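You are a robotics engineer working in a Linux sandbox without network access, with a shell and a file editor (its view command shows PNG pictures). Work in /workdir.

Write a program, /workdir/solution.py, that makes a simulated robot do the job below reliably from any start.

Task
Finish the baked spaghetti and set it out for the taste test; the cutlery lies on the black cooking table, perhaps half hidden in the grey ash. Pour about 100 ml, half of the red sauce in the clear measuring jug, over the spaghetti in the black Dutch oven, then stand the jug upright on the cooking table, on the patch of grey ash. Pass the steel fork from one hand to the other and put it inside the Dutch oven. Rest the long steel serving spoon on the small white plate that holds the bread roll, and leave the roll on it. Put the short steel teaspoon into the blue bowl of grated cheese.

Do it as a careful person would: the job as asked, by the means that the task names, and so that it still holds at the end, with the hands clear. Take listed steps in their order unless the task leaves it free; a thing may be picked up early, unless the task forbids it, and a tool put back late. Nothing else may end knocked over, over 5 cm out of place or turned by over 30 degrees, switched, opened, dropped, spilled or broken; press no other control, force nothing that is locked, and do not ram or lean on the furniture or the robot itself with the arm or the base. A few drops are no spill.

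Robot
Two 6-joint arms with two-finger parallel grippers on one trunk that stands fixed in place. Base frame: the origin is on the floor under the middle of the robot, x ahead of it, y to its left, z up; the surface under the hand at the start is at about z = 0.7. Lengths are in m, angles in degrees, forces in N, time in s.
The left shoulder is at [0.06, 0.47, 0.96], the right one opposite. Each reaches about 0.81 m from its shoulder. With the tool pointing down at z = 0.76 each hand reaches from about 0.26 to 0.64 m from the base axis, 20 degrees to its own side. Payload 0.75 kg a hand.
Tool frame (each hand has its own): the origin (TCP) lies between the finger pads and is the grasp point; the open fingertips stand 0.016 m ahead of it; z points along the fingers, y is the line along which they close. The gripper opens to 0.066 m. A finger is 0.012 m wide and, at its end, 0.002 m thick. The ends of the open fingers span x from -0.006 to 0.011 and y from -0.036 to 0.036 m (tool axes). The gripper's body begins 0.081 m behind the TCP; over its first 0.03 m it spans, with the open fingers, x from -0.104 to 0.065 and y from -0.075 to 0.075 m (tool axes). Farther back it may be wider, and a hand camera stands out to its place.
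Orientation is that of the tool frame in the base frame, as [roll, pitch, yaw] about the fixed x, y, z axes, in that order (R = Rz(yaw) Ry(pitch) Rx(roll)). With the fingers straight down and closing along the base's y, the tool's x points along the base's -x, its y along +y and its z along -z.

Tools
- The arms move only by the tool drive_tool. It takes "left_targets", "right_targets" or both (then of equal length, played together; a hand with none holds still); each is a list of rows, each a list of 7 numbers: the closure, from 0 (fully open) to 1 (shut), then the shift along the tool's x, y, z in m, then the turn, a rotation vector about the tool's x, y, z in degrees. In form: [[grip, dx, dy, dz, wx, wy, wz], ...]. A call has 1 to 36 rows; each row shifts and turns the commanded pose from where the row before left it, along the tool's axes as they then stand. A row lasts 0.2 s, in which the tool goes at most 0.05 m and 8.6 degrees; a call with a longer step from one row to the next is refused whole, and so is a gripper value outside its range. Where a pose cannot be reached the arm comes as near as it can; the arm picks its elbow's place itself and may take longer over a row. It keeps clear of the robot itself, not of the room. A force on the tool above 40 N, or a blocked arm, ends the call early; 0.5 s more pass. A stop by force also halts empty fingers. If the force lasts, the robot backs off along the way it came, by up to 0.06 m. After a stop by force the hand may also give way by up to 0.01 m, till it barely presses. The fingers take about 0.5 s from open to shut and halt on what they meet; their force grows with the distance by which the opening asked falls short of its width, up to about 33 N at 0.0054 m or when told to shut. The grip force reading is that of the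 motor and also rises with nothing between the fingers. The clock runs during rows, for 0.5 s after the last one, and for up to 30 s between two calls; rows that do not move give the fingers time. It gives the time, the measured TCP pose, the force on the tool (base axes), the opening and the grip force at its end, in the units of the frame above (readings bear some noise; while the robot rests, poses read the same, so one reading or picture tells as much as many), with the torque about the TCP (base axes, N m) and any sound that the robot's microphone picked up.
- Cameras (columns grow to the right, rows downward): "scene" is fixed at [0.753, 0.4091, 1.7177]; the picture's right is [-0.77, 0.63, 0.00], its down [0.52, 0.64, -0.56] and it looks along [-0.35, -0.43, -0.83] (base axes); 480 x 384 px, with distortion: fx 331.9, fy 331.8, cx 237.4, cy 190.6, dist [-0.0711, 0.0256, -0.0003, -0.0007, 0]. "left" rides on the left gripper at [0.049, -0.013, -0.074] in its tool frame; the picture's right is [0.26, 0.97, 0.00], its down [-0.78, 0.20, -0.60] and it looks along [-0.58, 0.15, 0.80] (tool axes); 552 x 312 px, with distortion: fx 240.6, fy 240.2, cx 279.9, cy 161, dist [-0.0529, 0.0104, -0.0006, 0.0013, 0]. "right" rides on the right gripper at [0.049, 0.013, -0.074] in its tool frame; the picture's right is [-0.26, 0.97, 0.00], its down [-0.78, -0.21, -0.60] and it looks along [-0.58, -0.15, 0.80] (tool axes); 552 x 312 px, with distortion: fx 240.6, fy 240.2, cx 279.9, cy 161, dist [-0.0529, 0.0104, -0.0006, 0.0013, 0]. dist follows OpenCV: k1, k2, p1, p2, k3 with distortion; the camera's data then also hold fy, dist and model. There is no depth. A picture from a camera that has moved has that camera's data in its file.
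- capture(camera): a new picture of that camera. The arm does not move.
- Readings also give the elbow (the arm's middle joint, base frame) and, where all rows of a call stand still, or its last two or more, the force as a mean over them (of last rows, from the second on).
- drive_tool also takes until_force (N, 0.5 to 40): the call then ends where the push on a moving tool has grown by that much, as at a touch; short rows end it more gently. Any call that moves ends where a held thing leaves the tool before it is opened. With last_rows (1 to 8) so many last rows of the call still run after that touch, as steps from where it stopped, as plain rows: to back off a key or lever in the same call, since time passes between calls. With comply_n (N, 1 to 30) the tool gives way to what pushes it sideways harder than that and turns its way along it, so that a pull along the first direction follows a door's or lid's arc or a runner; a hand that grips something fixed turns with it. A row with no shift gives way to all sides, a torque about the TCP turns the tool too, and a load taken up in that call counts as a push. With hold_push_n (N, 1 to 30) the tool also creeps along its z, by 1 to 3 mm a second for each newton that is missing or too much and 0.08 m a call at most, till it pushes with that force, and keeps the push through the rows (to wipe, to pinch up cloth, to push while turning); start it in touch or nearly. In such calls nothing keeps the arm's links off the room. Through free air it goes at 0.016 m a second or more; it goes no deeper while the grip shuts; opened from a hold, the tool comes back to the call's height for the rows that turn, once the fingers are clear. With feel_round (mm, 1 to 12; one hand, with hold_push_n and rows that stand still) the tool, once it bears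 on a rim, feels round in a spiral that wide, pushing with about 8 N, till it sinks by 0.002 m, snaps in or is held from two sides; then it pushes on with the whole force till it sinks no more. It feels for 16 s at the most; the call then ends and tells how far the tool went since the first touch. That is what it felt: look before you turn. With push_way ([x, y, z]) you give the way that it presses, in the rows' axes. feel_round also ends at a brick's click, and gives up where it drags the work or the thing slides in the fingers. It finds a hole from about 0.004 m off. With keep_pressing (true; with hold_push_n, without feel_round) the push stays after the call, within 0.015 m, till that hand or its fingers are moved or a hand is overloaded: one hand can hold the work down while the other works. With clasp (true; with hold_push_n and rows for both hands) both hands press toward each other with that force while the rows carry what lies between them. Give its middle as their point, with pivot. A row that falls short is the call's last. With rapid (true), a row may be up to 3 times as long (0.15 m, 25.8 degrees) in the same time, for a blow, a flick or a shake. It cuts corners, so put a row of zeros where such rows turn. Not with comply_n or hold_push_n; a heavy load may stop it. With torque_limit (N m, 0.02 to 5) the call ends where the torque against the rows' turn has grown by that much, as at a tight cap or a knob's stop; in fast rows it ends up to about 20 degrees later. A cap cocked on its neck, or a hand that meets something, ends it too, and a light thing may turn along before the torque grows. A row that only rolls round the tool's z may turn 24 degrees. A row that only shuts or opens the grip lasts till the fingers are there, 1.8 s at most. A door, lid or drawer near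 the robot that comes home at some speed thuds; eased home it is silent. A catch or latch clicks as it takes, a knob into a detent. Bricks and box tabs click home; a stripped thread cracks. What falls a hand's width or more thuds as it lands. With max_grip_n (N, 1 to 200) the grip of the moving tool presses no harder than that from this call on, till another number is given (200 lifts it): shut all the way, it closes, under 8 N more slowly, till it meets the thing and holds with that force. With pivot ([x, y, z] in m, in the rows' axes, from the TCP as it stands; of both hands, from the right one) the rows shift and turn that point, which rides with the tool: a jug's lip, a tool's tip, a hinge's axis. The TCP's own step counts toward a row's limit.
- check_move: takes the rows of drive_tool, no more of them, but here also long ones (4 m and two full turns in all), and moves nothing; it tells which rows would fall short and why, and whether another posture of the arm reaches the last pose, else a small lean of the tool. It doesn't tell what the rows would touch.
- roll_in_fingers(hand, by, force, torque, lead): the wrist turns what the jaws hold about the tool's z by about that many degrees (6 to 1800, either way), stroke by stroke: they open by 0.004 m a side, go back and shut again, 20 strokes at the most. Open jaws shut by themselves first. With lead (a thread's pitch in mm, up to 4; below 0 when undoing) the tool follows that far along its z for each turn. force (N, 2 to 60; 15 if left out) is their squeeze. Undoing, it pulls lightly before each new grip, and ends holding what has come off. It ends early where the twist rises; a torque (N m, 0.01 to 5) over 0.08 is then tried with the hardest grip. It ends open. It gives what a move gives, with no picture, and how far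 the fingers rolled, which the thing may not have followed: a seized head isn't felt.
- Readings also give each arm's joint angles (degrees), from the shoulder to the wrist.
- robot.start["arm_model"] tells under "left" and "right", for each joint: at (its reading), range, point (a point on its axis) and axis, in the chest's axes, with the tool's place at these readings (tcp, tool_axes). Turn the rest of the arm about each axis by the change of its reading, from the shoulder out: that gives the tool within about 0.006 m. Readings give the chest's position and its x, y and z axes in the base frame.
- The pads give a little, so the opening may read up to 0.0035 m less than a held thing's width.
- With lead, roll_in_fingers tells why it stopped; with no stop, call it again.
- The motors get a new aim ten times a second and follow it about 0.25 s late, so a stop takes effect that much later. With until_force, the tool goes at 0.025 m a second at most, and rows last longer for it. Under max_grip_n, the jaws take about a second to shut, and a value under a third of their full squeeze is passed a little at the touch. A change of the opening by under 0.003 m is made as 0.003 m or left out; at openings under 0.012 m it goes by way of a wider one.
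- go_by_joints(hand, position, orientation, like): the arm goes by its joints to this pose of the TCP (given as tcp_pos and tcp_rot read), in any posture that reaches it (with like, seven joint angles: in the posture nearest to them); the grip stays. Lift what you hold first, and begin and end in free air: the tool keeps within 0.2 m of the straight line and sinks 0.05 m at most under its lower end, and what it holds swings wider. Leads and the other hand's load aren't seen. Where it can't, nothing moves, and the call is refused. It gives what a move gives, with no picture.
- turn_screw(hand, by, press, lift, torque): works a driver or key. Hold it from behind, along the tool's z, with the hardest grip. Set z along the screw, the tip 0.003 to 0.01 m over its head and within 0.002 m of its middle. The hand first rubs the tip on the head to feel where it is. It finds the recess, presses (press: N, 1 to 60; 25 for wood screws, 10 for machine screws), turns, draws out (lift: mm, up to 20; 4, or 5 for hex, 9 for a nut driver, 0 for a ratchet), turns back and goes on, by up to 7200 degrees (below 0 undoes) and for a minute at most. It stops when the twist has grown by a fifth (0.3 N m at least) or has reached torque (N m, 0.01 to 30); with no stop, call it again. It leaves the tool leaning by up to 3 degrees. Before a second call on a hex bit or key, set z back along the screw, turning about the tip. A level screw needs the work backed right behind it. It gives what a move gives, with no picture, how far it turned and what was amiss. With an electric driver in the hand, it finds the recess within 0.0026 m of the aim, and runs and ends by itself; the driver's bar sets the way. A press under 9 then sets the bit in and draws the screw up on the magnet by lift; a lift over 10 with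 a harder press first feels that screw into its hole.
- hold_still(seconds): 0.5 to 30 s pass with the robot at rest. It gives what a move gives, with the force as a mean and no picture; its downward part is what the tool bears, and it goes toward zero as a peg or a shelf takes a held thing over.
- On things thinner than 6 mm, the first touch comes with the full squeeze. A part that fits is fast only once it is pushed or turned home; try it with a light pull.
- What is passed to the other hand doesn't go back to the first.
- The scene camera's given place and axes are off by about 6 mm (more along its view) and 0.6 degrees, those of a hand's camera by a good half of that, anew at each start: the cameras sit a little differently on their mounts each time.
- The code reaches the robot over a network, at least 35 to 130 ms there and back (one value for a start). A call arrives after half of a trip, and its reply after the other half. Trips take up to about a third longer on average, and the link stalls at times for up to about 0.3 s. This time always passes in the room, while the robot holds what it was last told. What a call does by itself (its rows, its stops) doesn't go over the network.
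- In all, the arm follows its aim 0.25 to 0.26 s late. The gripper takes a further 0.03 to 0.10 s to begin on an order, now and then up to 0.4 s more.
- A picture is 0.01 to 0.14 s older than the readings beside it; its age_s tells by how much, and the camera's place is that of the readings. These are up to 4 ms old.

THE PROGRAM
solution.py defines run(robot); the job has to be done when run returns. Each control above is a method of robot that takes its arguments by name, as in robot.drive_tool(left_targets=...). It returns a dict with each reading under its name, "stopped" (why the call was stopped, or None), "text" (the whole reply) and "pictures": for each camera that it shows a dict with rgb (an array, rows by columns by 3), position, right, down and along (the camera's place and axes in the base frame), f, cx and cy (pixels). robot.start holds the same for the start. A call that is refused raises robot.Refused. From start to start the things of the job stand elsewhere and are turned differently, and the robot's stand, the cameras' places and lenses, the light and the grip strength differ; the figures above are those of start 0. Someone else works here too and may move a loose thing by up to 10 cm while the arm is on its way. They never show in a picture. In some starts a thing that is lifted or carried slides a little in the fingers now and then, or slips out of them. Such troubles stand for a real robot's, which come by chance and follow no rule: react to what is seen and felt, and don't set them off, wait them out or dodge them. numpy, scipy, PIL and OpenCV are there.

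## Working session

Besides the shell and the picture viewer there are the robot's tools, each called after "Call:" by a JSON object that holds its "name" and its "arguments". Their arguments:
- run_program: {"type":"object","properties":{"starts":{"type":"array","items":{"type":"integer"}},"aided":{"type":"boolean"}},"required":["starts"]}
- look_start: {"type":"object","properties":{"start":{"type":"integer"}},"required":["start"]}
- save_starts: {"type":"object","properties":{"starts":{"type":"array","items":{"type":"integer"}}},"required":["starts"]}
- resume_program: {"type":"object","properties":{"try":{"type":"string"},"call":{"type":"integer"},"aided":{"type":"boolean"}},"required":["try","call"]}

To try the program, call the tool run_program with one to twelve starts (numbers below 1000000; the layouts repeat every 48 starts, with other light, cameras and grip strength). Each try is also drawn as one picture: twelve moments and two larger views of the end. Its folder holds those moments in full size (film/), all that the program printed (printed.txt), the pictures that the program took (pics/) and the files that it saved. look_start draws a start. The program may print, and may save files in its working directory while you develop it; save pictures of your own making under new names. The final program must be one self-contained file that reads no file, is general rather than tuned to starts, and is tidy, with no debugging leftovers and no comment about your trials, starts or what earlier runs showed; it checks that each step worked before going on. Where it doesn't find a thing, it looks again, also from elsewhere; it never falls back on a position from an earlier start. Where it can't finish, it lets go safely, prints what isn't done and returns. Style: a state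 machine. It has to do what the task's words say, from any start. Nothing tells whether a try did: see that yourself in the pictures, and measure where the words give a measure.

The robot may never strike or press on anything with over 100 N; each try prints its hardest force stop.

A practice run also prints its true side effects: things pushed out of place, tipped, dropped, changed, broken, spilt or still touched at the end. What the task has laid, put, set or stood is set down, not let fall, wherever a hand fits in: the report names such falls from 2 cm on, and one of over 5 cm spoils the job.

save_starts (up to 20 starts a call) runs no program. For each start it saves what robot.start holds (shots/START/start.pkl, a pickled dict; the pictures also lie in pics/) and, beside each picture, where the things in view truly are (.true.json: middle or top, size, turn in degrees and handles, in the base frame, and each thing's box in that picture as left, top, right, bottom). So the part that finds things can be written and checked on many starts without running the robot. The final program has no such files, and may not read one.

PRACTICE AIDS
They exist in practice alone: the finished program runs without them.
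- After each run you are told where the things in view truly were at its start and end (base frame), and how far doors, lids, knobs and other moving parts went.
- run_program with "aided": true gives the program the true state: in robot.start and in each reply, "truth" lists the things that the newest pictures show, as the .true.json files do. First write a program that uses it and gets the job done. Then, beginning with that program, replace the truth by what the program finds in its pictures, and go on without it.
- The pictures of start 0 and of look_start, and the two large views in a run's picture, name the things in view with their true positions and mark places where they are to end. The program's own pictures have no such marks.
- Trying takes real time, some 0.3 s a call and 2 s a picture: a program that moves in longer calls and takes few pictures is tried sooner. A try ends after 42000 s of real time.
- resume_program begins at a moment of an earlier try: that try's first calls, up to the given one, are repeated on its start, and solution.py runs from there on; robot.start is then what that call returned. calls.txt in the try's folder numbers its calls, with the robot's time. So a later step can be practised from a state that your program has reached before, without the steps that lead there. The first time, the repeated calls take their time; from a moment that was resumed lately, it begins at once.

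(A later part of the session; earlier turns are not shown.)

```bash
cd /workdir && cat src/j_job.py
```

```text
# ------------------------------------------------------------------ the job

class State(enum.Enum):
    """Each state's value is the name of the job's method that does its work and returns the next state."""

    SURVEY = "survey"
    SEEK = "seek"
    MAKE_ROOM = "make_room"
    TAKE_JUG = "take_jug"
    POUR = "pour"
    STAND_JUG = "stand_jug"
    TAKE_FORK = "take_fork"
    PASS_FORK = "pass_fork"
    LAY_CUTLERY = "lay_cutlery"
    CHECK = "check"
    RECOVER = "recover"
    FINISH = "finish"
    END = None


class Job:
    MOST_VISITS, MOST_SURVEYS = 12, 4
    SAUCE_TOLERANCE = 8.0
    # Besides setbacks, pictures that show too little make the fits fail.
    TROUBLES = (Setback, ValueError, IndexError, cv2.error)

    def __init__(self, robot):
        self.hands = Hands(robot)
        self.room, self.things, (self.left, self.right) = self.hands.room, self.hands.things, self.hands.arms
        self.jug, self.fork = self.things["jug"], self.things["fork"]
        self.ash_places = self.sauce_to_keep = self.setback = None
        self.poured = False

    def run(self):
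        for arm in self.hands.arms:
            arm.take_command()
        state, visits = State.SURVEY, Counter()
        while state is not State.END:
            visits[state] += 1
            if visits[state] > (self.MOST_SURVEYS if state is State.SURVEY else self.MOST_VISITS):
                state = State.FINISH
            try:
                state = getattr(self, state.value)()
            except (*self.TROUBLES, self.hands.robot.Refused) as setback:
                print(f"{state.name}: {setback}")
                self.setback, state = setback, State.RECOVER
        undone = ["pouring the sauce"] * (not self.poured) + ["passing the fork"] * (not self.room.fork_passed)
        undone += [f"placing the {name}" for name in ("jug", *CUTLERY) if not self.things[name].checked]
        print("Not done: " + ", ".join(undone) if undone else "The job is done.")

    def missing(self):
        return [thing for thing in self.things.values() if thing.pose is None and not thing.lost]

    def unchecked(self):
        return [thing for thing in self.things.values() if thing.done and not thing.checked]

    def open_pieces(self):
        """The cutlery that is still to be laid, in its order."""
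        return [thing for thing in map(self.things.get, CUTLERY) if not (thing.done or thing.pose is None)]

    def next_step(self):
        """The first step that is still open."""
        if self.missing():
            return State.SURVEY if any(thing.last_seen is None for thing in self.missing()) else State.SEEK
        if self.unchecked():
            return State.CHECK
        if not self.jug.done and self.ash_places is None:
            return State.MAKE_ROOM
        if not self.poured:
            return State.POUR if self.right.held is self.jug and self.right.opening > POURING_GRIPS.widths[0] else State.TAKE_JUG
        if not self.jug.done:
            return State.STAND_JUG
        if self.fork in self.open_pieces() and not self.room.fork_passed:
            return State.PASS_FORK if self.left.held is self.fork else State.TAKE_FORK
        return State.LAY_CUTLERY if self.open_pieces() else State.FINISH

    def survey(self):
        self.ash_places = None
        self.hands.survey()
        return self.next_step()

    def seek(self):
        if self.missing() != [self.jug]:
            self.ash_places = None
        self.hands.seek(self.missing())
        return self.next_step()

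    def make_room(self):
        """Sets aside the cutlery that the jug would stand on, or keep the hands from, once it is on the ash."""
        for arm in self.hands.arms:
            if arm.held and arm.held is not self.jug:
                self.hands.put_away(arm)
        places, aside = self.room.ash_plan(self.hands.ash)
        if aside:
            self.hands.carry_out(*aside)
        else:
            self.ash_places = places
        return self.next_step()

    def take_jug(self):
        takers = {self.right: self.room.pouring_grips()}
        move = self.room.best_pick(self.jug, takers) if self.jug.standing else None
        if move is None:
            self.hands.bring_within_reach(self.jug, takers)
        else:
            self.hands.take(self.jug, move, takers[self.right])
        return self.next_step()

    def pour(self):
        pouring = Pouring(self.hands)
        self.hands.park(self.left)
        self.hands.go(self.right, pouring.path([0])[0])
        self.hands.follow_oven()
        try:
            pouring.measure([pouring.picture(34)])
            if self.sauce_to_keep is None:
                self.sauce_to_keep = self.hands.sauce - (PORTION + self.hands.sauce / 2) / 2
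            for share in (0.55, 0.97, 1, 1, 1):
                if self.hands.sauce > self.sauce_to_keep + self.SAUCE_TOLERANCE:
                    pouring.pour_off(share * (self.hands.sauce - self.sauce_to_keep))
            self.poured = self.hands.sauce <= self.sauce_to_keep + self.SAUCE_TOLERANCE
        finally:
            if self.right.held:
                pouring.tip(0, 0.45)
        return self.next_step()

    def stand_jug(self):
        """Only the left hand reaches the ash; the right one leaves the jug for it between the arms."""
        move = self.room.best_move(self.jug, [self.left], GRIPS["jug"], *self.ash_places, self.room.loose_pieces())
        if move is None:
            grips = self.room.standing_grips(*self.ash_places)
            if not len(grips.costs):
                self.ash_places = None
            self.hands.bring_within_reach(self.jug, {self.left: grips})
        else:
            self.hands.carry_out(self.jug, move)
            self.jug.done = True
        return self.next_step()

    def take_fork(self):
        takers = self.room.takers(self.fork)
        move = self.room.best_pick(self.fork, takers)
        if move is None:
            self.hands.bring_within_reach(self.fork, takers)
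        else:
            self.hands.take(self.fork, move, takers[self.left])
        return self.next_step()

    def pass_fork(self):
        self.hands.pass_fork()
        return self.next_step()

    def lay_cutlery(self):
        """Brings the next piece of cutlery to its place."""
        thing = self.open_pieces()[0]
        move = self.room.best_move(thing, self.room.layers(thing), GRIPS[thing.name], *self.room.homes(thing))
        if move is None:
            self.hands.bring_within_reach(thing, self.room.takers(thing))
        else:
            self.hands.carry_out(thing, move, self.things[HOMES[thing.name][0]])
            thing.done = True
        return self.next_step()

    def check(self):
        self.hands.verify(self.unchecked()[0])
        return self.next_step()

    def recover(self):
        """Takes empty hands back from what they were at, and drops from the record what is in doubt."""
        thing, blocked = getattr(self.setback, "thing", None), getattr(self.setback, "blocked", None)
        doubted = {thing} if thing else set(self.room.beside(blocked) if blocked and not blocked.held else ())
        if self.things["plate"] in doubted:
            doubted.add(self.things["roll"])
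        cramped = [arm for arm in self.hands.arms if not arm.held and self.room.cramped(arm)]
        for thing in doubted:
            thing.forget()
        self.hands.check_holds()
        for arm in cramped:
            self.hands.back_off(arm)
        return self.next_step()

    def finish(self):
        """Leaves both hands empty and clear of everything."""
        for arm in sorted(self.hands.arms, key=lambda arm: arm.held is not None):
            with contextlib.suppress(*self.TROUBLES, self.hands.robot.Refused):
                if arm.held:
                    self.hands.put_away(arm)
                self.hands.park(arm)
        return State.END


def run(robot):
    Job(robot).run()
```

```bash
cd /workdir && cat src/ee_plans.py
```

```text
# ------------------------------------------------------------------ plans

Move = namedtuple("Move", "cost arm grip goal")


class Planner(Room):
    """Chooses where things are put, by which arm and with which grip."""

    HOVER = 0.008
    POURING_HEIGHT = 0.885
    SETTING_ASIDE = 3.0

    def __init__(self, arms):
        super().__init__(arms)
        self.fork_passed = False

    def loose_pieces(self, but=None):
        """The cutlery that still lies on the table."""
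        return [thing for thing in map(self.things.get, CUTLERY) if thing.standing and not thing.done and thing is not but]

    def picking_costs(self, arm, thing, grips):
        return grips.costs + self.difficulty(arm, thing.pose @ grips.poses, grips.opening, (thing,))

    def putting_costs(self, arm, poses, grips, ignore):
        """A thing that is in the hand already may sit a little otherwise than planned, so it is allowed less room."""
        return self.difficulty(arm, raised(poses, self.HOVER), grips.release, ignore, 0.4 if arm.held is ignore[0] else 1.0)

    def best_move(self, thing, arms, grips, goals, costs, ignore=()):
        """The cheapest way to bring a thing to one of the goals, or None. A thing that is nowhere is picked up at no cost."""
        best = Move(np.inf, None, None, None)
        for arm in arms:
            if thing.pose is None:
                poses, first = grips.poses, grips.costs
            elif arm.held is thing:
                poses, first = thing.grip[None], np.zeros(1)
            elif thing.standing and not arm.held:
                poses, first = grips.poses, self.picking_costs(arm, thing, grips)
            else:
                continue
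            total = (first[:, None] + costs).ravel()
            order = cheapest(total, 30000)
            order = order[arm.leeway(arm.joints(goals[order % len(goals)] @ poses[order // len(goals)])) > -6]
            for part in np.array_split(order, len(order) // 300 + 1):
                if not len(part) or total[part[0]] > best.cost - 0.3:
                    break
                grip, goal = poses[part // len(goals)], goals[part % len(goals)]
                full = total[part] + self.putting_costs(arm, goal @ grip, arm.grips if arm.held is thing else grips, (thing, *ignore))
                if full.min() < best.cost:
                    best = Move(full.min(), arm, grip[full.argmin()], goal[full.argmin()])
        return best if best.arm else None

    def room_costs(self, thing, poses, ignore=()):
        """The cost of leaving a thing in each of the poses, for its nearness to other things there and on the way down."""
        points = carry(poses, thing.shape.rough)
        if thing.name in CUTLERY:
            points = np.concatenate([points, points + 0.115 * UP], -2)
        gap = self.gaps(self.obstacles((thing, *ignore)), points, 0.0).min(-1)
        for other in self.things.values():
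            if other.standing and other.shape.radius and other not in (thing, *ignore):
                gap = np.minimum(gap, np.linalg.norm((points - other.centre)[..., :2], axis=-1).min(-1) - other.shape.radius + 0.01)
        return np.where(gap > 0.005 + self.margin, np.maximum(0.03 - gap, 0) / 0.01, np.inf)

    def places(self, thing, spots, ignore=()):
        """Poses in which a thing has room at the given spots of the table, their costs and their spots' numbers."""
        spot, yaw = combinations(np.arange(len(spots)), np.arange(0, 360, 30 if thing.shape.radius else 15))
        poses = lying(spots[spot, 0], spots[spot, 1], yaw)
        foot = carry(poses, thing.shape.rough[thing.shape.rough[:, 2] < 0.025])
        inside = self.inset(foot).min(-1) > (0.015 if thing.shape.radius else 0.004)
        costs = self.room_costs(thing, poses[inside], ignore) + np.maximum(0.07 - self.inset(poses[inside, :3, 3]), 0) / 0.03
        return tuple(values[np.isfinite(costs)] for values in (poses[inside], costs, spot[inside]))

    # cutlery

    def homes(self, thing):
        """The poses in which a piece of cutlery may be left at its place, and their costs."""
        name, rests = HOMES[thing.name]
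        holder, roll = self.things[name], self.things["roll"]
        poses = holder.pose @ rests
        costs = self.room_costs(thing, poses, (holder, roll))
        if name == "plate":
            costs += np.maximum(0.015 - cKDTree(roll.points()).query(carry(poses, thing.shape.surface))[0].min(-1), 0) / 0.004
        return poses[np.isfinite(costs)], costs[np.isfinite(costs)]

    def endings(self, thing, arm, grips):
        """The costs of leaving a piece of cutlery by each grip (rows) in each of its poses at home (columns)."""
        goals, costs = self.homes(thing)
        return grips.costs[:, None] + costs + self.putting_costs(arm, goals @ grips.poses[:, None], grips, (thing,))

    def useful_grips(self, thing, arm, grips):
        """The grips by which an arm can bring a piece of cutlery home."""
        return grips.priced(self.endings(thing, arm, grips).min(1, initial=np.inf))

    def takers(self, thing):
        """The arms that may pick up a piece of cutlery, each with its grips."""
        if thing.name == "fork" and not self.fork_passed:
            return {self.left: GRIPS["fork"]}
        return {arm: self.useful_grips(thing, arm, GRIPS[thing.name]) for arm in self.layers(thing)}

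    def layers(self, thing):
        """The arms that may bring a piece of cutlery home."""
        return [self.right] if thing.name == "fork" else self.arms

    def handover(self):
        """The move of the right hand that takes the fork from the left, or None. Its goal is the fork's pose then."""
        fork = self.left.held
        grips = self.useful_grips(fork, self.right, PASSING_GRIPS)
        giving, taking = hand_balls(GRIPS["fork"].release), hand_balls(grips.opening)
        gaps = np.array([(cdist(carry(grip, taking[:, :3]), carry(fork.grip, giving[:, :3])) - taking[:, 3:] - giving[:, 3]).min()
                         for grip in grips.poses])
        grips = grips.priced(np.where(gaps > 0.008, grips.costs + np.maximum(0.025 - gaps, 0) / 0.004, np.inf))

        x, y, z, yaw, roll = combinations((0.32, 0.38, 0.44), (-0.06, 0.03, 0.12), np.arange(0.86, 1.08, 0.04),
                                          (-20, 0, 20, 160, 180, 200), (80, 95))
        poses = shift(x, y, z) @ turn("z", yaw) @ turn("x", -roll * np.sign(heading(yaw)[:, 0]))
        free = self.clearance(self.left, poses @ fork.grip, self.obstacles(), load=self.left.load) > 0.035
        poses, costs = poses[free], ((z - 0.86) / 0.06 + np.abs(y - 0.03) / 0.1 + np.abs(x - 0.38) / 0.1)[free]
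        costs += self.difficulty(self.left, poses @ fork.grip, GRIPS["fork"].release, ())
        best, tree = None, self.obstacles()
        for grip, cost in zip(grips.poses, grips.costs):
            total = cost + costs + self.difficulty(self.right, poses @ grip, grips.opening, ())
            total[self.free_space(self.right, poses @ grip, tree, grips.opening) < 0.035] = np.inf
            if total.min(initial=np.inf) < (best.cost if best else np.inf):
                best = Move(total.min(), self.right, grip, poses[total.argmin()])
        return best

    # the jug

    def pouring_poses(self, direction, tilts):
        """Poses of the jug that keep its lip over the middle of the oven, and all of it above the rim."""
        poses = turn("z", direction + 180) @ turn("y", -np.asarray(tilts, float)) @ shift(-Gauge.SPOUT)
        lowest = carry(poses, SHAPES["jug"].rough)[..., 2].min(-1)
        return shift(*self.things["oven"].centre[:2], self.POURING_HEIGHT - lowest) @ poses

    def pouring_direction(self, grip):
        """The cost and the bearing of the best direction to pour in with a grip."""
        arm, jug = self.right, self.things["jug"]
        tree, load = self.obstacles((jug,)), carry(inverse(grip), jug.shape.rough)
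        best = (np.inf, None)
        for direction in range(0, 360, 10):
            path = self.pouring_poses(direction, np.arange(0, 93, 4)) @ grip
            q = arm.joints(arm.as_read(path))
            if arm.leeway(q).min() > 1 and np.abs(np.diff(q, axis=0)).max() < 18:
                gap = self.clearance(arm, path, tree, POURING_GRIPS.release, load).min()
                cost = np.maximum(15 - arm.leeway(q).min(), 0) / 4 + np.maximum(0.03 - gap, 0) / 0.004 + np.abs(q[-1] - q[0]).sum() / 200
                best = min(best, (cost, direction)) if gap > 0.018 else best
        return best

    def pouring_grips(self):
        return POURING_GRIPS.priced(POURING_GRIPS.costs + [self.pouring_direction(grip)[0] for grip in POURING_GRIPS.poses])

    def standing_grips(self, poses, costs):
        """The grips by which the left hand can stand the jug in one of the cheapest poses that allow it."""
        grips, ignore = GRIPS["jug"], (self.things["jug"], *self.loose_pieces())
        order, endings = cheapest(costs, len(costs)), np.full(len(grips.costs), np.inf)
        for part in np.array_split(order, len(order) // 60 + 1):
            if len(part) and np.isfinite(endings).sum() < 8:
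                totals = costs[part] + self.putting_costs(self.left, poses[part] @ grips.poses[:, None], grips, ignore)
                endings = np.minimum(endings, totals.min(1))
        return grips.priced(endings)

    def hindered(self, thing, pose, arm, grip, jugs):
        """Whether the jug, standing in each of the poses `jugs`, would be in the way of a piece of cutlery
        or of the hand that grips it."""
        centres, radii = arm.balls(self.ways_out(pose @ grip), GRIPS[thing.name].opening)
        piece = carry(pose, thing.shape.rough)
        balls = np.vstack([centres.reshape(-1, 3), piece]) - TABLE_Z * UP
        radii = np.r_[np.tile(radii, len(centres)), np.zeros(len(piece))] + 0.006 + self.margin
        low = balls[:, 2] - radii < SHAPES["jug"].height
        body = cdist(jugs[:, :2, 3], balls[low, :2]) < radii[low] + np.interp(balls[low, 2], (0, 0.11, 0.145), (0.049, 0.058, 0.072))
        handle = cdist(jugs[:, :2, 3] + 0.093 * jugs[:, :2, 0], balls[low, :2]) < radii[low] + 0.014
        return (body | handle).any(1)

    def home_barred(self, thing, jugs):
        """Whether the jug, standing in each of the poses, would bar all ways of leaving a piece of cutlery at home."""
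        barred, grips, (goals, _) = np.ones(len(jugs), bool), GRIPS[thing.name], self.homes(thing)
        for arm in self.arms:
            for k in cheapest(self.endings(thing, arm, grips).ravel(), 300):
                if barred.any():
                    barred[barred] = self.hindered(thing, goals[k % len(goals)], arm, grips.poses[k // len(goals)], jugs[barred])
        return barred

    def tolls(self, thing, takers, poses, jugs):
        """The cost of picking a piece of cutlery up from each of the poses (rows),
        with the jug standing in each of the poses `jugs` (columns)."""
        result = np.full((len(poses), len(jugs)), np.inf)
        for arm, grips in takers.items():
            for k in cheapest(grips.costs, 20):
                costs = grips.costs[k] + self.difficulty(arm, poses @ grips.poses[k], grips.opening, (thing, self.things["jug"]))
                for row, pose, cost in zip(result, poses, costs):
                    better = np.flatnonzero(row > cost + 1)
                    if len(better):
                        row[better[~self.hindered(thing, pose, arm, grips.poses[k], jugs[better])]] = cost
        return result

    def moves_aside(self, thing):
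        """Moves of a piece of cutlery to free places: the cheapest ones and a sample of the rest."""
        goals, costs = self.free_places(thing)
        order = np.argsort(costs)
        order = np.r_[order[:80], order[80::len(order) // 120 + 1]]
        grips, moves = GRIPS[thing.name], {}
        for arm in self.arms:
            picking = self.picking_costs(arm, thing, grips)
            for k in cheapest(picking, 0 if arm.held else 16):
                rows = [row for row in order if row not in moves or moves[row].cost > picking[k] + costs[row] + 1]
                totals = picking[k] + costs[rows] + self.putting_costs(arm, goals[rows] @ grips.poses[k], grips, (thing,))
                for row, total in zip(rows, totals):
                    if total < (moves[row].cost if row in moves else np.inf):
                        moves[row] = Move(total, arm, grips.poses[k], goals[row])
        return list(moves.values())

    def ash_plan(self, ash):
        """The poses on the ash in which the jug leaves all cutlery within reach, with their costs;
        and a piece of cutlery with its move, if one has to be set aside first."""
        jug, pieces, (spots, spot_costs) = self.things["jug"], self.loose_pieces(), ash
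        poses, costs, spot = self.places(jug, spots, pieces)
        with jug.supposed_at(None):
            takers = [self.takers(piece) for piece in pieces]
            barred = sum(self.home_barred(piece, poses) for piece in pieces if piece.name != "fork")
        costs = np.where(barred, np.inf, costs + spot_costs[spot])
        tolls = [self.tolls(piece, grips, piece.pose[None], poses) for piece, grips in zip(pieces, takers)]
        places = poses, costs + sum(toll[0] for toll in tolls)

        def best_stand():
            with jug.supposed_at(None):
                return self.best_move(jug, [self.left], GRIPS["jug"], poses, costs + sum(toll.min(0) for toll in tolls), pieces)

        best = best_stand()
        if best and best.cost < sum(toll.min() for toll in tolls) + costs.min() + self.SETTING_ASIDE + 1:
            return places, None
        asides = [self.moves_aside(piece) for piece in pieces]
        for k, moves in enumerate(asides):
            after = self.tolls(pieces[k], takers[k], np.array([move.goal for move in moves]).reshape(-1, 4, 4), poses)
            tolls[k] = np.vstack([tolls[k], after + np.array([move.cost + self.SETTING_ASIDE for move in moves])[:, None]])
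        best = best_stand()
        for piece, moves, toll in zip(pieces, asides, tolls) if best else ():
            choice = toll[:, np.argmin(sum(apart(poses, best.goal)))].argmin()
            if choice:
                return places, (piece, moves[choice - 1])
        return places, None if best else self.clearing_move()

    # places in between

    def best_pick(self, thing, takers):
        """The cheapest way for one of the takers to pick a thing up, or None."""
        moves = [Move(cost, arm, grip, None) for arm, grips in takers.items()
                 for grip, cost in zip(grips.poses, self.picking_costs(arm, thing, grips))]
        return min((move for move in moves if np.isfinite(move.cost)), key=lambda move: move.cost, default=None)

    def clearing_move(self):
        """A piece of cutlery that keeps the hands from another one, with the move that sets it aside; or None."""
        for thing in self.loose_pieces():
            takers = dict.fromkeys([self.left] if thing.name == "fork" and not self.fork_passed else self.arms, GRIPS[thing.name])
            for piece in () if self.best_pick(thing, takers) else self.loose_pieces(but=thing):
                with piece.supposed_at(None):
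                    freed = self.best_pick(thing, takers)
                move = freed and self.best_move(piece, self.arms, GRIPS[piece.name], *self.free_places(piece))
                if move:
                    return piece, move
        return None

    def free_places(self, thing):
        """Poses in which a thing can be put down for a while, and their costs. They leave room to grip the loose cutlery."""
        corner, step = self.table.centre[:2], 0.04 if thing.name == "teaspoon" else 0.022
        spots = level_grid((corner[0] + 0.03, -0.16), corner + (TABLE_DEPTH - 0.03, -0.025), step, TABLE_Z).reshape(-1, 3)
        poses, costs, _ = self.places(thing, spots)
        for piece in self.loose_pieces(but=thing):
            gap = np.linalg.norm(carry(poses, thing.shape.rough) - piece.centre, axis=-1).min(-1)
            costs += np.where(gap > 0.028 + self.margin, np.maximum(0.05 - gap, 0) / 0.01, np.inf)
        distance, angle = apart(poses, thing.pose)
        if thing.grip is not None and thing.grip[2, 2] > 0:
            poses = raised(poses, 0.008) @ FORK_ON_ITS_FACE
        return poses, costs + distance / 0.2 + angle / 180

    def stopovers(self, thing, takers):
        """Free places from which one of the takers can pick a thing up, and their costs.
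        The jug should keep no hand from the cutlery there."""
        poses, costs = self.free_places(thing)
        for piece in self.loose_pieces() if thing.name == "jug" else ():
            toll = self.tolls(piece, dict.fromkeys(self.arms, GRIPS[piece.name]), piece.pose[None], poses)[0]
            costs += 8.0 * np.isinf(toll)
        picking = np.full(len(poses), np.inf)
        for arm, grips in takers.items():
            for k in np.argsort(grips.costs, kind="stable")[::len(grips.costs) // 12 + 1]:
                open_to = picking > grips.costs[k] + 0.5
                cost = grips.costs[k] + self.difficulty(arm, poses[open_to] @ grips.poses[k], grips.opening, (thing,))
                picking[open_to] = np.minimum(picking[open_to], cost)
        return poses, costs + picking
```

```bash
cd /workdir && cat src/i_handling.py src/ii_pouring.py
```

```text
# ------------------------------------------------------------------ handling

class Hands(Lookout):
    """Picks things up, passes them on and sets them down."""

    APPROACH, CLOSE, LAST_WAY, NUDGE = 0.075, 0.03, 0.015, 0.015

    def __init__(self, robot):
        super().__init__(robot)
        self.sauce = 2 * PORTION

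    def check_holds(self):
        """Checks by the latest readings that both hands still hold what they held."""
        reply = max((arm.reply for arm in self.arms), key=lambda reply: reply["clock"])
        for arm in self.arms:
            arm.note(reply)
            arm.check_hold()

    def close_in(self, arm, thing, grip, grips, locate):
        """Brings the open fingers round a thing and shuts them. On the way `locate` is given the hand's
        pictures, to correct the thing's pose. After a miss the fingers reach in farther."""
        grip, views = grip @ shift(0, 0, 0.002 * min(thing.misses, 3)), []
        arm.asked_opening = grips.opening
        self.go(arm, withdrawn(thing.pose @ grip, self.APPROACH))
        for distance, within in ((self.APPROACH, 0.006), (self.CLOSE, 0.004), (0.0, 0.0025)):
            if views:
                arm.settle(withdrawn(thing.pose @ grip, distance), within)
            for _ in range(4):
                before = thing.pose @ grip
                views.append(self.snap(arm))
                locate(views)
                arm.settle(withdrawn(thing.pose @ grip, distance), within)
                if apart(before, thing.pose @ grip)[0] < 0.004:
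                    break
                del views[:-1]
        self.check_holds()
        self.grasp(arm, thing, grip, grips)

    def grasp(self, arm, thing, grip, grips):
        """Shuts the fingers on a thing, which comes to lie midway between them."""
        offset = (inverse(thing.pose @ grip) @ arm.pose)[:3, 3]
        arm.set_opening(0.0)
        if not grips.widths[0] <= arm.opening <= grips.widths[1]:
            thing.misses += 1
            arm.set_opening(grips.opening)
            raise Setback(f"the {arm.name} hand did not get hold of the {thing.name}")
        arm.held, arm.grips, thing.grip, thing.misses = thing, grips, grip @ shift(offset * [1, 0, 1]), 0

    def take(self, thing, move, grips):
        """Picks a thing up from the table."""
        arm = move.arm
        self.park(self.room.other(arm))
        self.close_in(arm, thing, move.grip, grips, lambda views: self.confirm(thing, views))
        lifted = raised(arm.pose, 0.04)
        arm.follow(line(arm.pose, lifted), 0.2)
        arm.settle(lifted, 0.01)
        arm.check_hold()

    def hover(self, arm, pose):
        """Brings the held thing over a pose and takes a picture there."""
        self.park(self.room.other(arm))
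        self.go(arm, raised(pose @ arm.held.grip, 0.045 if arm.held.name == "jug" else self.APPROACH))
        return self.snap(arm)

    def put(self, move, holder=None):
        """Sets the held thing down; `holder` is what it is set on, if that is not the table.
        A thing that has slid in the fingers touches down early, and is then pushed no farther."""
        arm, thing, goal = move.arm, move.arm.held, move.goal
        view = self.hover(arm, goal)
        if holder is self.things["oven"]:
            self.follow_oven()
        elif holder:
            rest = inverse(holder.pose) @ goal
            if in_sight(view, holder.shape, holder.pose) <= self.LEAST_SIGHT:
                view = self.look_at(holder.shape, holder.pose, [view])
                self.hover(arm, goal)
            self.confirm(holder, [view])
            goal = holder.pose @ rest
        if arm.settle(raised(goal @ thing.grip, self.LAST_WAY), 0.003):
            if holder is self.things["plate"]:
                goal = self.slide_in(arm, goal)
            self.touch_down(arm, raised(goal @ thing.grip, -0.003 * (thing.name == "jug")))
        thing.pose = goal
        self.let_go(arm)

    def touch_down(self, arm, pose):
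        """Lowers a hand slowly to a pose, or until its load stops it close above that."""
        try:
            arm.follow(line(arm.pose, pose), 0.09, free=False)
        except Setback as setback:
            if not setback.blocked or apart(arm.pose, pose)[0] > 2 * self.LAST_WAY:
                raise

    def slide_in(self, arm, pose):
        """Moves the spoon sideways, just above the plate, to where it cannot slide off the rim, and returns that pose.
        This nudges the roll aside."""
        plate, roll, across = self.things["plate"], self.things["roll"], pose[:3, 1]
        nudge = shift(self.NUDGE * across * np.sign((plate.centre - pose[:3, 3]) @ across))
        above = raised(pose @ arm.held.grip, 0.005)
        arm.follow(through(arm.pose, above, nudge @ above), 0.09, free=False)
        roll.pose = nudge @ roll.pose
        return nudge @ pose

    def let_go(self, arm):
        arm.held.grip = arm.held = None
        with contextlib.suppress(Setback):
            arm.set_opening(arm.grips.release)
            self.back_off(arm)

    def back_off(self, arm):
        """Draws an empty hand back along its fingers, as far as the arm reaches."""
        path = line(arm.pose, withdrawn(arm.pose, self.APPROACH))
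        leeway = arm.reach(path)
        path = path[np.logical_and.accumulate(leeway > min(leeway[0], 0) - 3)]
        if len(path) > 1:
            arm.follow(path, 0.35, free=False)

    def carry_out(self, thing, move, holder=None):
        """Makes a planned move of a thing. If there is none, further plans make do with less room."""
        if move is None:
            self.room.margin /= 2
            raise Setback(f"there is no way to move the {thing.name}")
        if move.arm.held is not thing:
            self.take(thing, move, GRIPS[thing.name])
        self.put(move, holder)

    def bring_within_reach(self, thing, takers):
        """Puts a thing down where one of the takers can pick it up, or else clears away what keeps the hands from it."""
        move = self.room.best_move(thing, self.arms, GRIPS[thing.name], *self.room.stopovers(thing, takers))
        aside = None if move else self.room.clearing_move()
        self.carry_out(*(aside or (thing, move)))

    def put_away(self, arm):
        """Puts what a hand holds on a free place, or failing that lowers it on to what is under it."""
        with contextlib.suppress(Setback):
            self.carry_out(arm.held, self.room.best_move(arm.held, [arm], GRIPS[arm.held.name], *self.room.free_places(arm.held)))
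        if arm.held:
            path = line(arm.pose, raised(arm.pose, -0.5))
            free = self.room.clearance(arm, path, self.room.obstacles(), load=arm.load, floor=TABLE_Z) > 0
            path = path[np.logical_and.accumulate(free)]
            if len(path) > 1:
                arm.follow(path, 0.2, free=False)
            arm.held.pose = arm.pose @ inverse(arm.held.grip)
            self.let_go(arm)

    def pass_fork(self):
        """The right hand takes the fork from the left."""
        giver, taker, fork = self.left, self.right, self.left.held
        move = self.room.handover()
        if move is None:
            raise Setback("there is no room to pass the fork")
        if apart(giver.pose, move.goal @ fork.grip)[0] > 0.02:
            self.park(taker)
            self.go(giver, move.goal @ fork.grip)
        giver.settle(move.goal @ fork.grip, 0.008)
        self.snap(giver)
        fork.pose = expected = giver.pose @ inverse(fork.grip)

        def locate(views):
            seen = refine_freely([view.whole() for view in views], FORK_HANDLE, expected, giver.pose, (0.005, 0.004, 0.004, 0, 2, 1))
            fork.pose = shift(((seen - expected) @ move.grip)[:3, 3]) @ expected

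        self.close_in(taker, fork, move.grip, PASSING_GRIPS, locate)
        giver.held = None
        giver.set_opening(GRIPS["fork"].opening)
        self.back_off(giver)
        self.check_holds()
        self.room.fork_passed = True


class Pouring:
    """One visit of the jug to the oven. The jug is tipped to the tilt at which it keeps the wanted volume,
    and back to a lesser tilt, at which the sauce is measured."""

    MEASURING_TILTS, LEAST_OUTLINES = (52, 42, 32, 47), (200, 170, 140, 110)

    def __init__(self, hands):
        self.hands, self.arm, self.jug = hands, hands.right, hands.things["jug"]
        self.direction = hands.room.pouring_direction(self.jug.grip)[1]
        if self.direction is None:
            raise Setback("the jug cannot be tipped over the oven")
        self.gauge = Gauge(self.jug.grip, hands.sauce)
        self.tilt, self.lead = 0.0, 0.0

    def path(self, tilts):
        return self.hands.room.pouring_poses(self.direction, tilts) @ self.jug.grip

    def tip(self, tilt, pace):
        self.arm.follow(self.path(np.linspace(self.tilt, tilt, int(abs(tilt - self.tilt)) + 2)), pace)
        self.tilt = tilt

    def picture(self, tilt):
        self.tip(tilt, 0.25)
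        self.arm.wait(0.8)
        return self.hands.snap(self.arm)

    def measure(self, views=()):
        """Measures the sauce, with further pictures as long as these do not show it well."""
        for tilt, least in zip(self.MEASURING_TILTS, self.LEAST_OUTLINES):
            views = [*views[-1:], self.picture(tilt)]
            if self.gauge.read(views, least):
                self.jug.grip, self.jug.shape, self.hands.sauce = self.gauge.grip, jug_shape(self.gauge.volume), self.gauge.volume
                return
        raise Setback("the sauce in the jug cannot be measured")

    def pour_off(self, amount):
        """Pours so many ml, and learns by how much the tilt has to lead the computed one."""
        tilt = Gauge.tilt_for(self.gauge.volume - amount) + self.lead
        self.tip(Gauge.tilt_for(self.gauge.volume) + self.lead - 3, 0.2)
        self.tip(tilt, 0.05)
        self.arm.wait(3.5)
        self.measure()
        self.lead = np.clip(tilt - Gauge.tilt_for(self.gauge.volume), -10, 10)
```

```bash
cd /workdir && cat src/e_room.py src/head.py
```

```text
# ------------------------------------------------------------------ the room

class Room:
    """What is known of the surroundings, and the ways through them."""

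    PLATFORM_EDGE, PLATFORM_TOP = 0.18, 0.835
    RAILING_TOP = 1.13
    # Things are sought in this order, since a small outline also fits a part of a larger one.
    NAMES = ("oven", "plate", "roll", "bowl", "jug", "serving spoon", "fork", "teaspoon")
    OVER_ALL, OVER_TABLE = 0.87, 0.725
    DIRECTIONS = unit([d for d in np.ndindex(3, 3, 3) if d != (1, 1, 1)] - np.ones(3))

    def __init__(self, arms):
        self.left, self.right = self.arms = arms
        self.things = {name: Thing(name) for name in self.NAMES}
        self.table = Thing("table")
        self.margin = 0.006

    @property
    def floor(self):
        """The height under which a hand does not go to look; it is over all things while a tall one is not found."""
        return self.OVER_ALL if any(self.things[name].pose is None for name in ("oven", "jug")) else self.OVER_TABLE

    @property
    def wall(self):
        """Where the wind shield and the railing stand behind the table."""
        return self.table.centre[0] + TABLE_DEPTH if self.table.standing else 0.59

    @property
    def worktop(self):
        """Two opposite corners of the table top to the left of the oven."""
        (x, y, _), oven = self.table.centre, self.things["oven"]
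        return (x, oven.centre[1] + oven.shape.radius), (x + TABLE_DEPTH, y)

    def inset(self, points):
        """How far points lie within the near and the left edge of the table."""
        local = carry(inverse(self.table.pose), points)
        return np.minimum(local[..., 0], -local[..., 1])

    def obstacles(self, ignore=(), arm=None):
        """A search tree of points on the things, and on an arm."""
        clouds = [thing.points() for thing in self.things.values() if thing.standing and thing not in ignore]
        if arm:
            centres, radii = arm.balls(arm.pose, load=arm.load)
            clouds.append((centres[:, None] + radii[:, None, None] * self.DIRECTIONS).reshape(-1, 3))
        return cKDTree(np.vstack(clouds + [[[9.0, 9.0, 9.0]]]), 32, compact_nodes=False, balanced_tree=False)

    def other(self, arm):
        return self.left if arm is self.right else self.right

    def gaps(self, tree, centres, radii, floor=0.0):
        """The free space round balls."""
        x, z = centres[..., 0], centres[..., 2]
        gap = np.minimum(tree.query(centres, distance_upper_bound=0.08)[0], 0.08)
        gap = np.minimum(gap, np.maximum(self.wall - x, z - self.RAILING_TOP))
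        gap = np.minimum(gap, np.hypot(np.maximum(x - self.PLATFORM_EDGE, 0), np.maximum(z - self.PLATFORM_TOP, 0)))
        return np.minimum(gap, z - floor) - radii

    def free_space(self, arm, poses, tree, opening=None, load=None, floor=0.0):
        """The least free space round an arm at each of the poses, that between its camera and its forearm included."""
        centres, radii = arm.balls(poses, opening, load)
        fold = np.linalg.norm(centres[:, -8:] - carry(poses, [CAMERA]), axis=-1).min(-1)
        return np.minimum(3 * (fold - 0.069), self.gaps(tree, centres, radii, floor).min(-1))

    def clearance(self, arm, poses, tree, opening=None, load=None, floor=0.0):
        """Like the free space, but also -1 where the arm cannot take the pose."""
        result = np.where(arm.reach(poses) > 0, 0.0, -1.0)
        result[result == 0] = self.free_space(arm, poses[result == 0], tree, opening, load, floor)
        return result

    def cramped(self, arm):
        """Whether a hand is close to the table, a thing or the other arm."""
        return self.free_space(arm, arm.pose[None], self.obstacles(arm=self.other(arm)), floor=TABLE_Z)[0] < 0.02

    def beside(self, arm):
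        """The things, still to be dealt with, that an arm is close to."""
        centres, radii = arm.balls(arm.pose)
        return [thing for thing in self.things.values()
                if thing.standing and not thing.done and (cdist(thing.points(), centres) - radii).min() < 0.015]

    @staticmethod
    def ways_out(poses):
        """The poses, and those through which a hand leaves them."""
        return np.stack([poses, withdrawn(poses, 0.035), withdrawn(poses, 0.075), raised(poses, 0.07)])

    def difficulty(self, arm, poses, opening, ignore, strictness=1.0):
        """The cost of taking or leaving something at each of the poses; infinite where the hand does not fit in."""
        margin, ways = self.margin * strictness, self.ways_out(poses)
        leeway, tree = arm.reach(ways).min(0), self.obstacles(ignore)
        gap = np.where(leeway > 330 * margin, 1.0, -1.0)
        for way in ways:
            gap[gap > margin] = np.minimum(gap[gap > margin], self.free_space(arm, way[gap > margin], tree, opening))
        costs = np.maximum(0.022 - gap, 0) / 0.006 + np.maximum(np.maximum(12 - leeway, 0) / 5, arm.strain(ways[-1]))
        return np.where(gap > margin, costs, np.inf)

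    def risk(self, arm, path, tree, least=-1.0):
        """The cost of a path: its length, and more where it comes near things. An empty hand should not sweep along low;
        a load should stay low and well over the table. The cost is infinite if the arm cannot follow the path
        or has less room than `least`."""
        gaps, leeway = self.free_space(arm, path, tree, load=arm.load, floor=TABLE_Z), arm.reach(path)
        if gaps.min() < least or leeway.min() < min(leeway[0], 0) - 1 or np.abs(np.diff(arm.joints(path), axis=0)).max() > 25:
            return np.inf
        centres = arm.balls(path, load=arm.load)[0]
        steps, heights = np.diff(centres, axis=0), centres[1:, :, 2]
        lengths = np.linalg.norm(steps, axis=-1).max(1)
        nearness = np.maximum(0.04 - gaps[1:], 0) / (0.0025 if arm.held else 0.005)
        cost = lengths @ (1 + nearness ** 2 + 8 * arm.strain(path[1:]) ** 2)
        if arm.held:
            drops = heights.min(1) - TABLE_Z
            return cost + lengths @ (drops / 0.025 + np.maximum(0.03 + drops / 2 - self.inset(path[1:, :3, 3]), 0) / 0.008)
        return cost + 8 * (np.linalg.norm(steps[..., :2], axis=-1) * (heights < self.OVER_ALL)).max(1).sum()

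    def way_up(self, arm, pose, height, tree):
        """The safest pose at a height to which the arm can rise straight from a pose."""
        rise = max(height - pose[2, 3], 0)
        slopes = np.vstack([np.zeros(3), 0.3 * heading(np.arange(0, 360, 60)), 0.8 * heading(np.array([-90, -45, 0]))])
        aims = shift(rise * (UP + slopes)) @ pose
        return min(aims, key=lambda aim: self.risk(arm, line(pose, aim), tree)) if rise else pose

    def route(self, arm, goal):
        """The safest of several paths to a pose, or None if none is free."""
        start, tree = arm.pose, self.obstacles(arm=self.other(arm))
        first, last = self.free_space(arm, np.array([start, goal]), tree, load=arm.load, floor=TABLE_Z)
        least = min(first, max(last, 0), 0.017) - 0.012
        best, cost = None, np.inf
        for height in min(start[2, 3], goal[2, 3]) + np.array([0, 0.05, 0.10, 0.15, 0.21, 0.28]):
            A, B = (self.way_up(arm, pose, height, tree) for pose in (start, goal))
            paths = [np.concatenate([line(start, A), middle, line(B, goal)]) for middle in self.ways(arm, A, B)]
            risks = [self.risk(arm, path, tree, least) for path in paths]
            if min(risks) < cost:
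                best, cost = paths[np.argmin(risks)], min(risks)
            elif best is not None and height > self.OVER_ALL:
                break
        return best

    @staticmethod
    def ways(arm, A, B):
        """Ways from A to B. They keep an upright hand upright."""
        a, b = arm.joints(A), arm.joints(B)
        share = np.linspace(0, 1, int(np.abs(b - a).max() / 1.5) + 2)[:, None]
        for bulge in (0, 12, 25):
            yield arm.forward(a + share * (b - a) + np.sin(np.pi * share) * [0, -bulge, 0.6 * bulge, 0, 0.4 * bulge, 0])
        yield line(A, B)

    def outlooks(self, arm, points, distance, slants, earlier=()):
        """Poses from which the arm's camera sees most of the points, best first.
        Directions from which earlier views have seen a point count for less; a full hand looks past what it holds."""
        points = np.asarray(points)
        aims = turn("y", [-28, 28]) @ turn("x", -14) if arm.held else turn("x", [-6, -22])
        slant, side, aim, roll = combinations(slants, np.arange(0, 360, 30), (0, 1), np.arange(0, 360, 20))
        cameras = (shift(points.mean(0)) @ turn("z", side) @ turn("y", 180 - slant) @ shift(0, 0, -distance)
                   @ turn("z", roll) @ aims[aim])
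        poses = cameras @ inverse(arm.mount)
        usable = self.clearance(arm, poses, self.obstacles(arm=self.other(arm)), load=arm.load, floor=self.floor) > 0.025
        usable &= arm.leeway(arm.joints(poses)) > 8
        poses, cameras = poses[usable], cameras[usable]
        if not len(poses):
            return poses
        eyes = cameras[:, None, :3, 3]
        gain = pick(arm.open_view(), arm.camera.to_pixels(carry(inverse(cameras), points)))
        gain *= self.unhidden(eyes, points)
        for view in earlier:
            alike = np.exp(-(np.linalg.norm(unit(eyes - points) - unit(view.eye - points), axis=-1) / 0.5) ** 2)
            gain *= 1 - view.sample(view.open_view, points) * (0.3 + 0.6 * alike)
        travel = np.abs(arm.joints(poses) - arm.joints(arm.read)).max(1)
        return poses[np.argsort(-gain.sum(1) * (1 - travel / 1200))]

    def unhidden(self, eyes, points):
        """Whether the lines from the eyes to the points pass by the platform and the tall things."""
        rise = eyes - points
        spots = points + rise * ((self.PLATFORM_TOP - points[:, 2]) / rise[..., 2])[..., None]
        free = (spots[..., 0] > self.PLATFORM_EDGE) | (points[:, 2] > self.PLATFORM_TOP)
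        for thing in self.things.values():
            if not (thing.standing and thing.shape.radius):
                continue
            centre, top = thing.pose[:3, 3], thing.pose[2, 3] + thing.shape.height
            outside = np.linalg.norm((points - centre)[:, :2], axis=-1) > thing.shape.radius + 0.05 * (thing.name == "jug")
            for share in (0.5, 1.0):
                spots = points + rise * (share * np.maximum(top - points[:, 2], 0) / rise[..., 2])[..., None]
                free &= ~outside | (np.linalg.norm((spots - centre)[..., :2], axis=-1) > thing.shape.radius)
        return free


import contextlib
import copy
import enum
from collections import Counter, namedtuple

import cv2
import numpy as np
from scipy import linalg, ndimage, optimize
from scipy.spatial import cKDTree
from scipy.spatial.distance import cdist
from scipy.spatial.transform import Rotation
```

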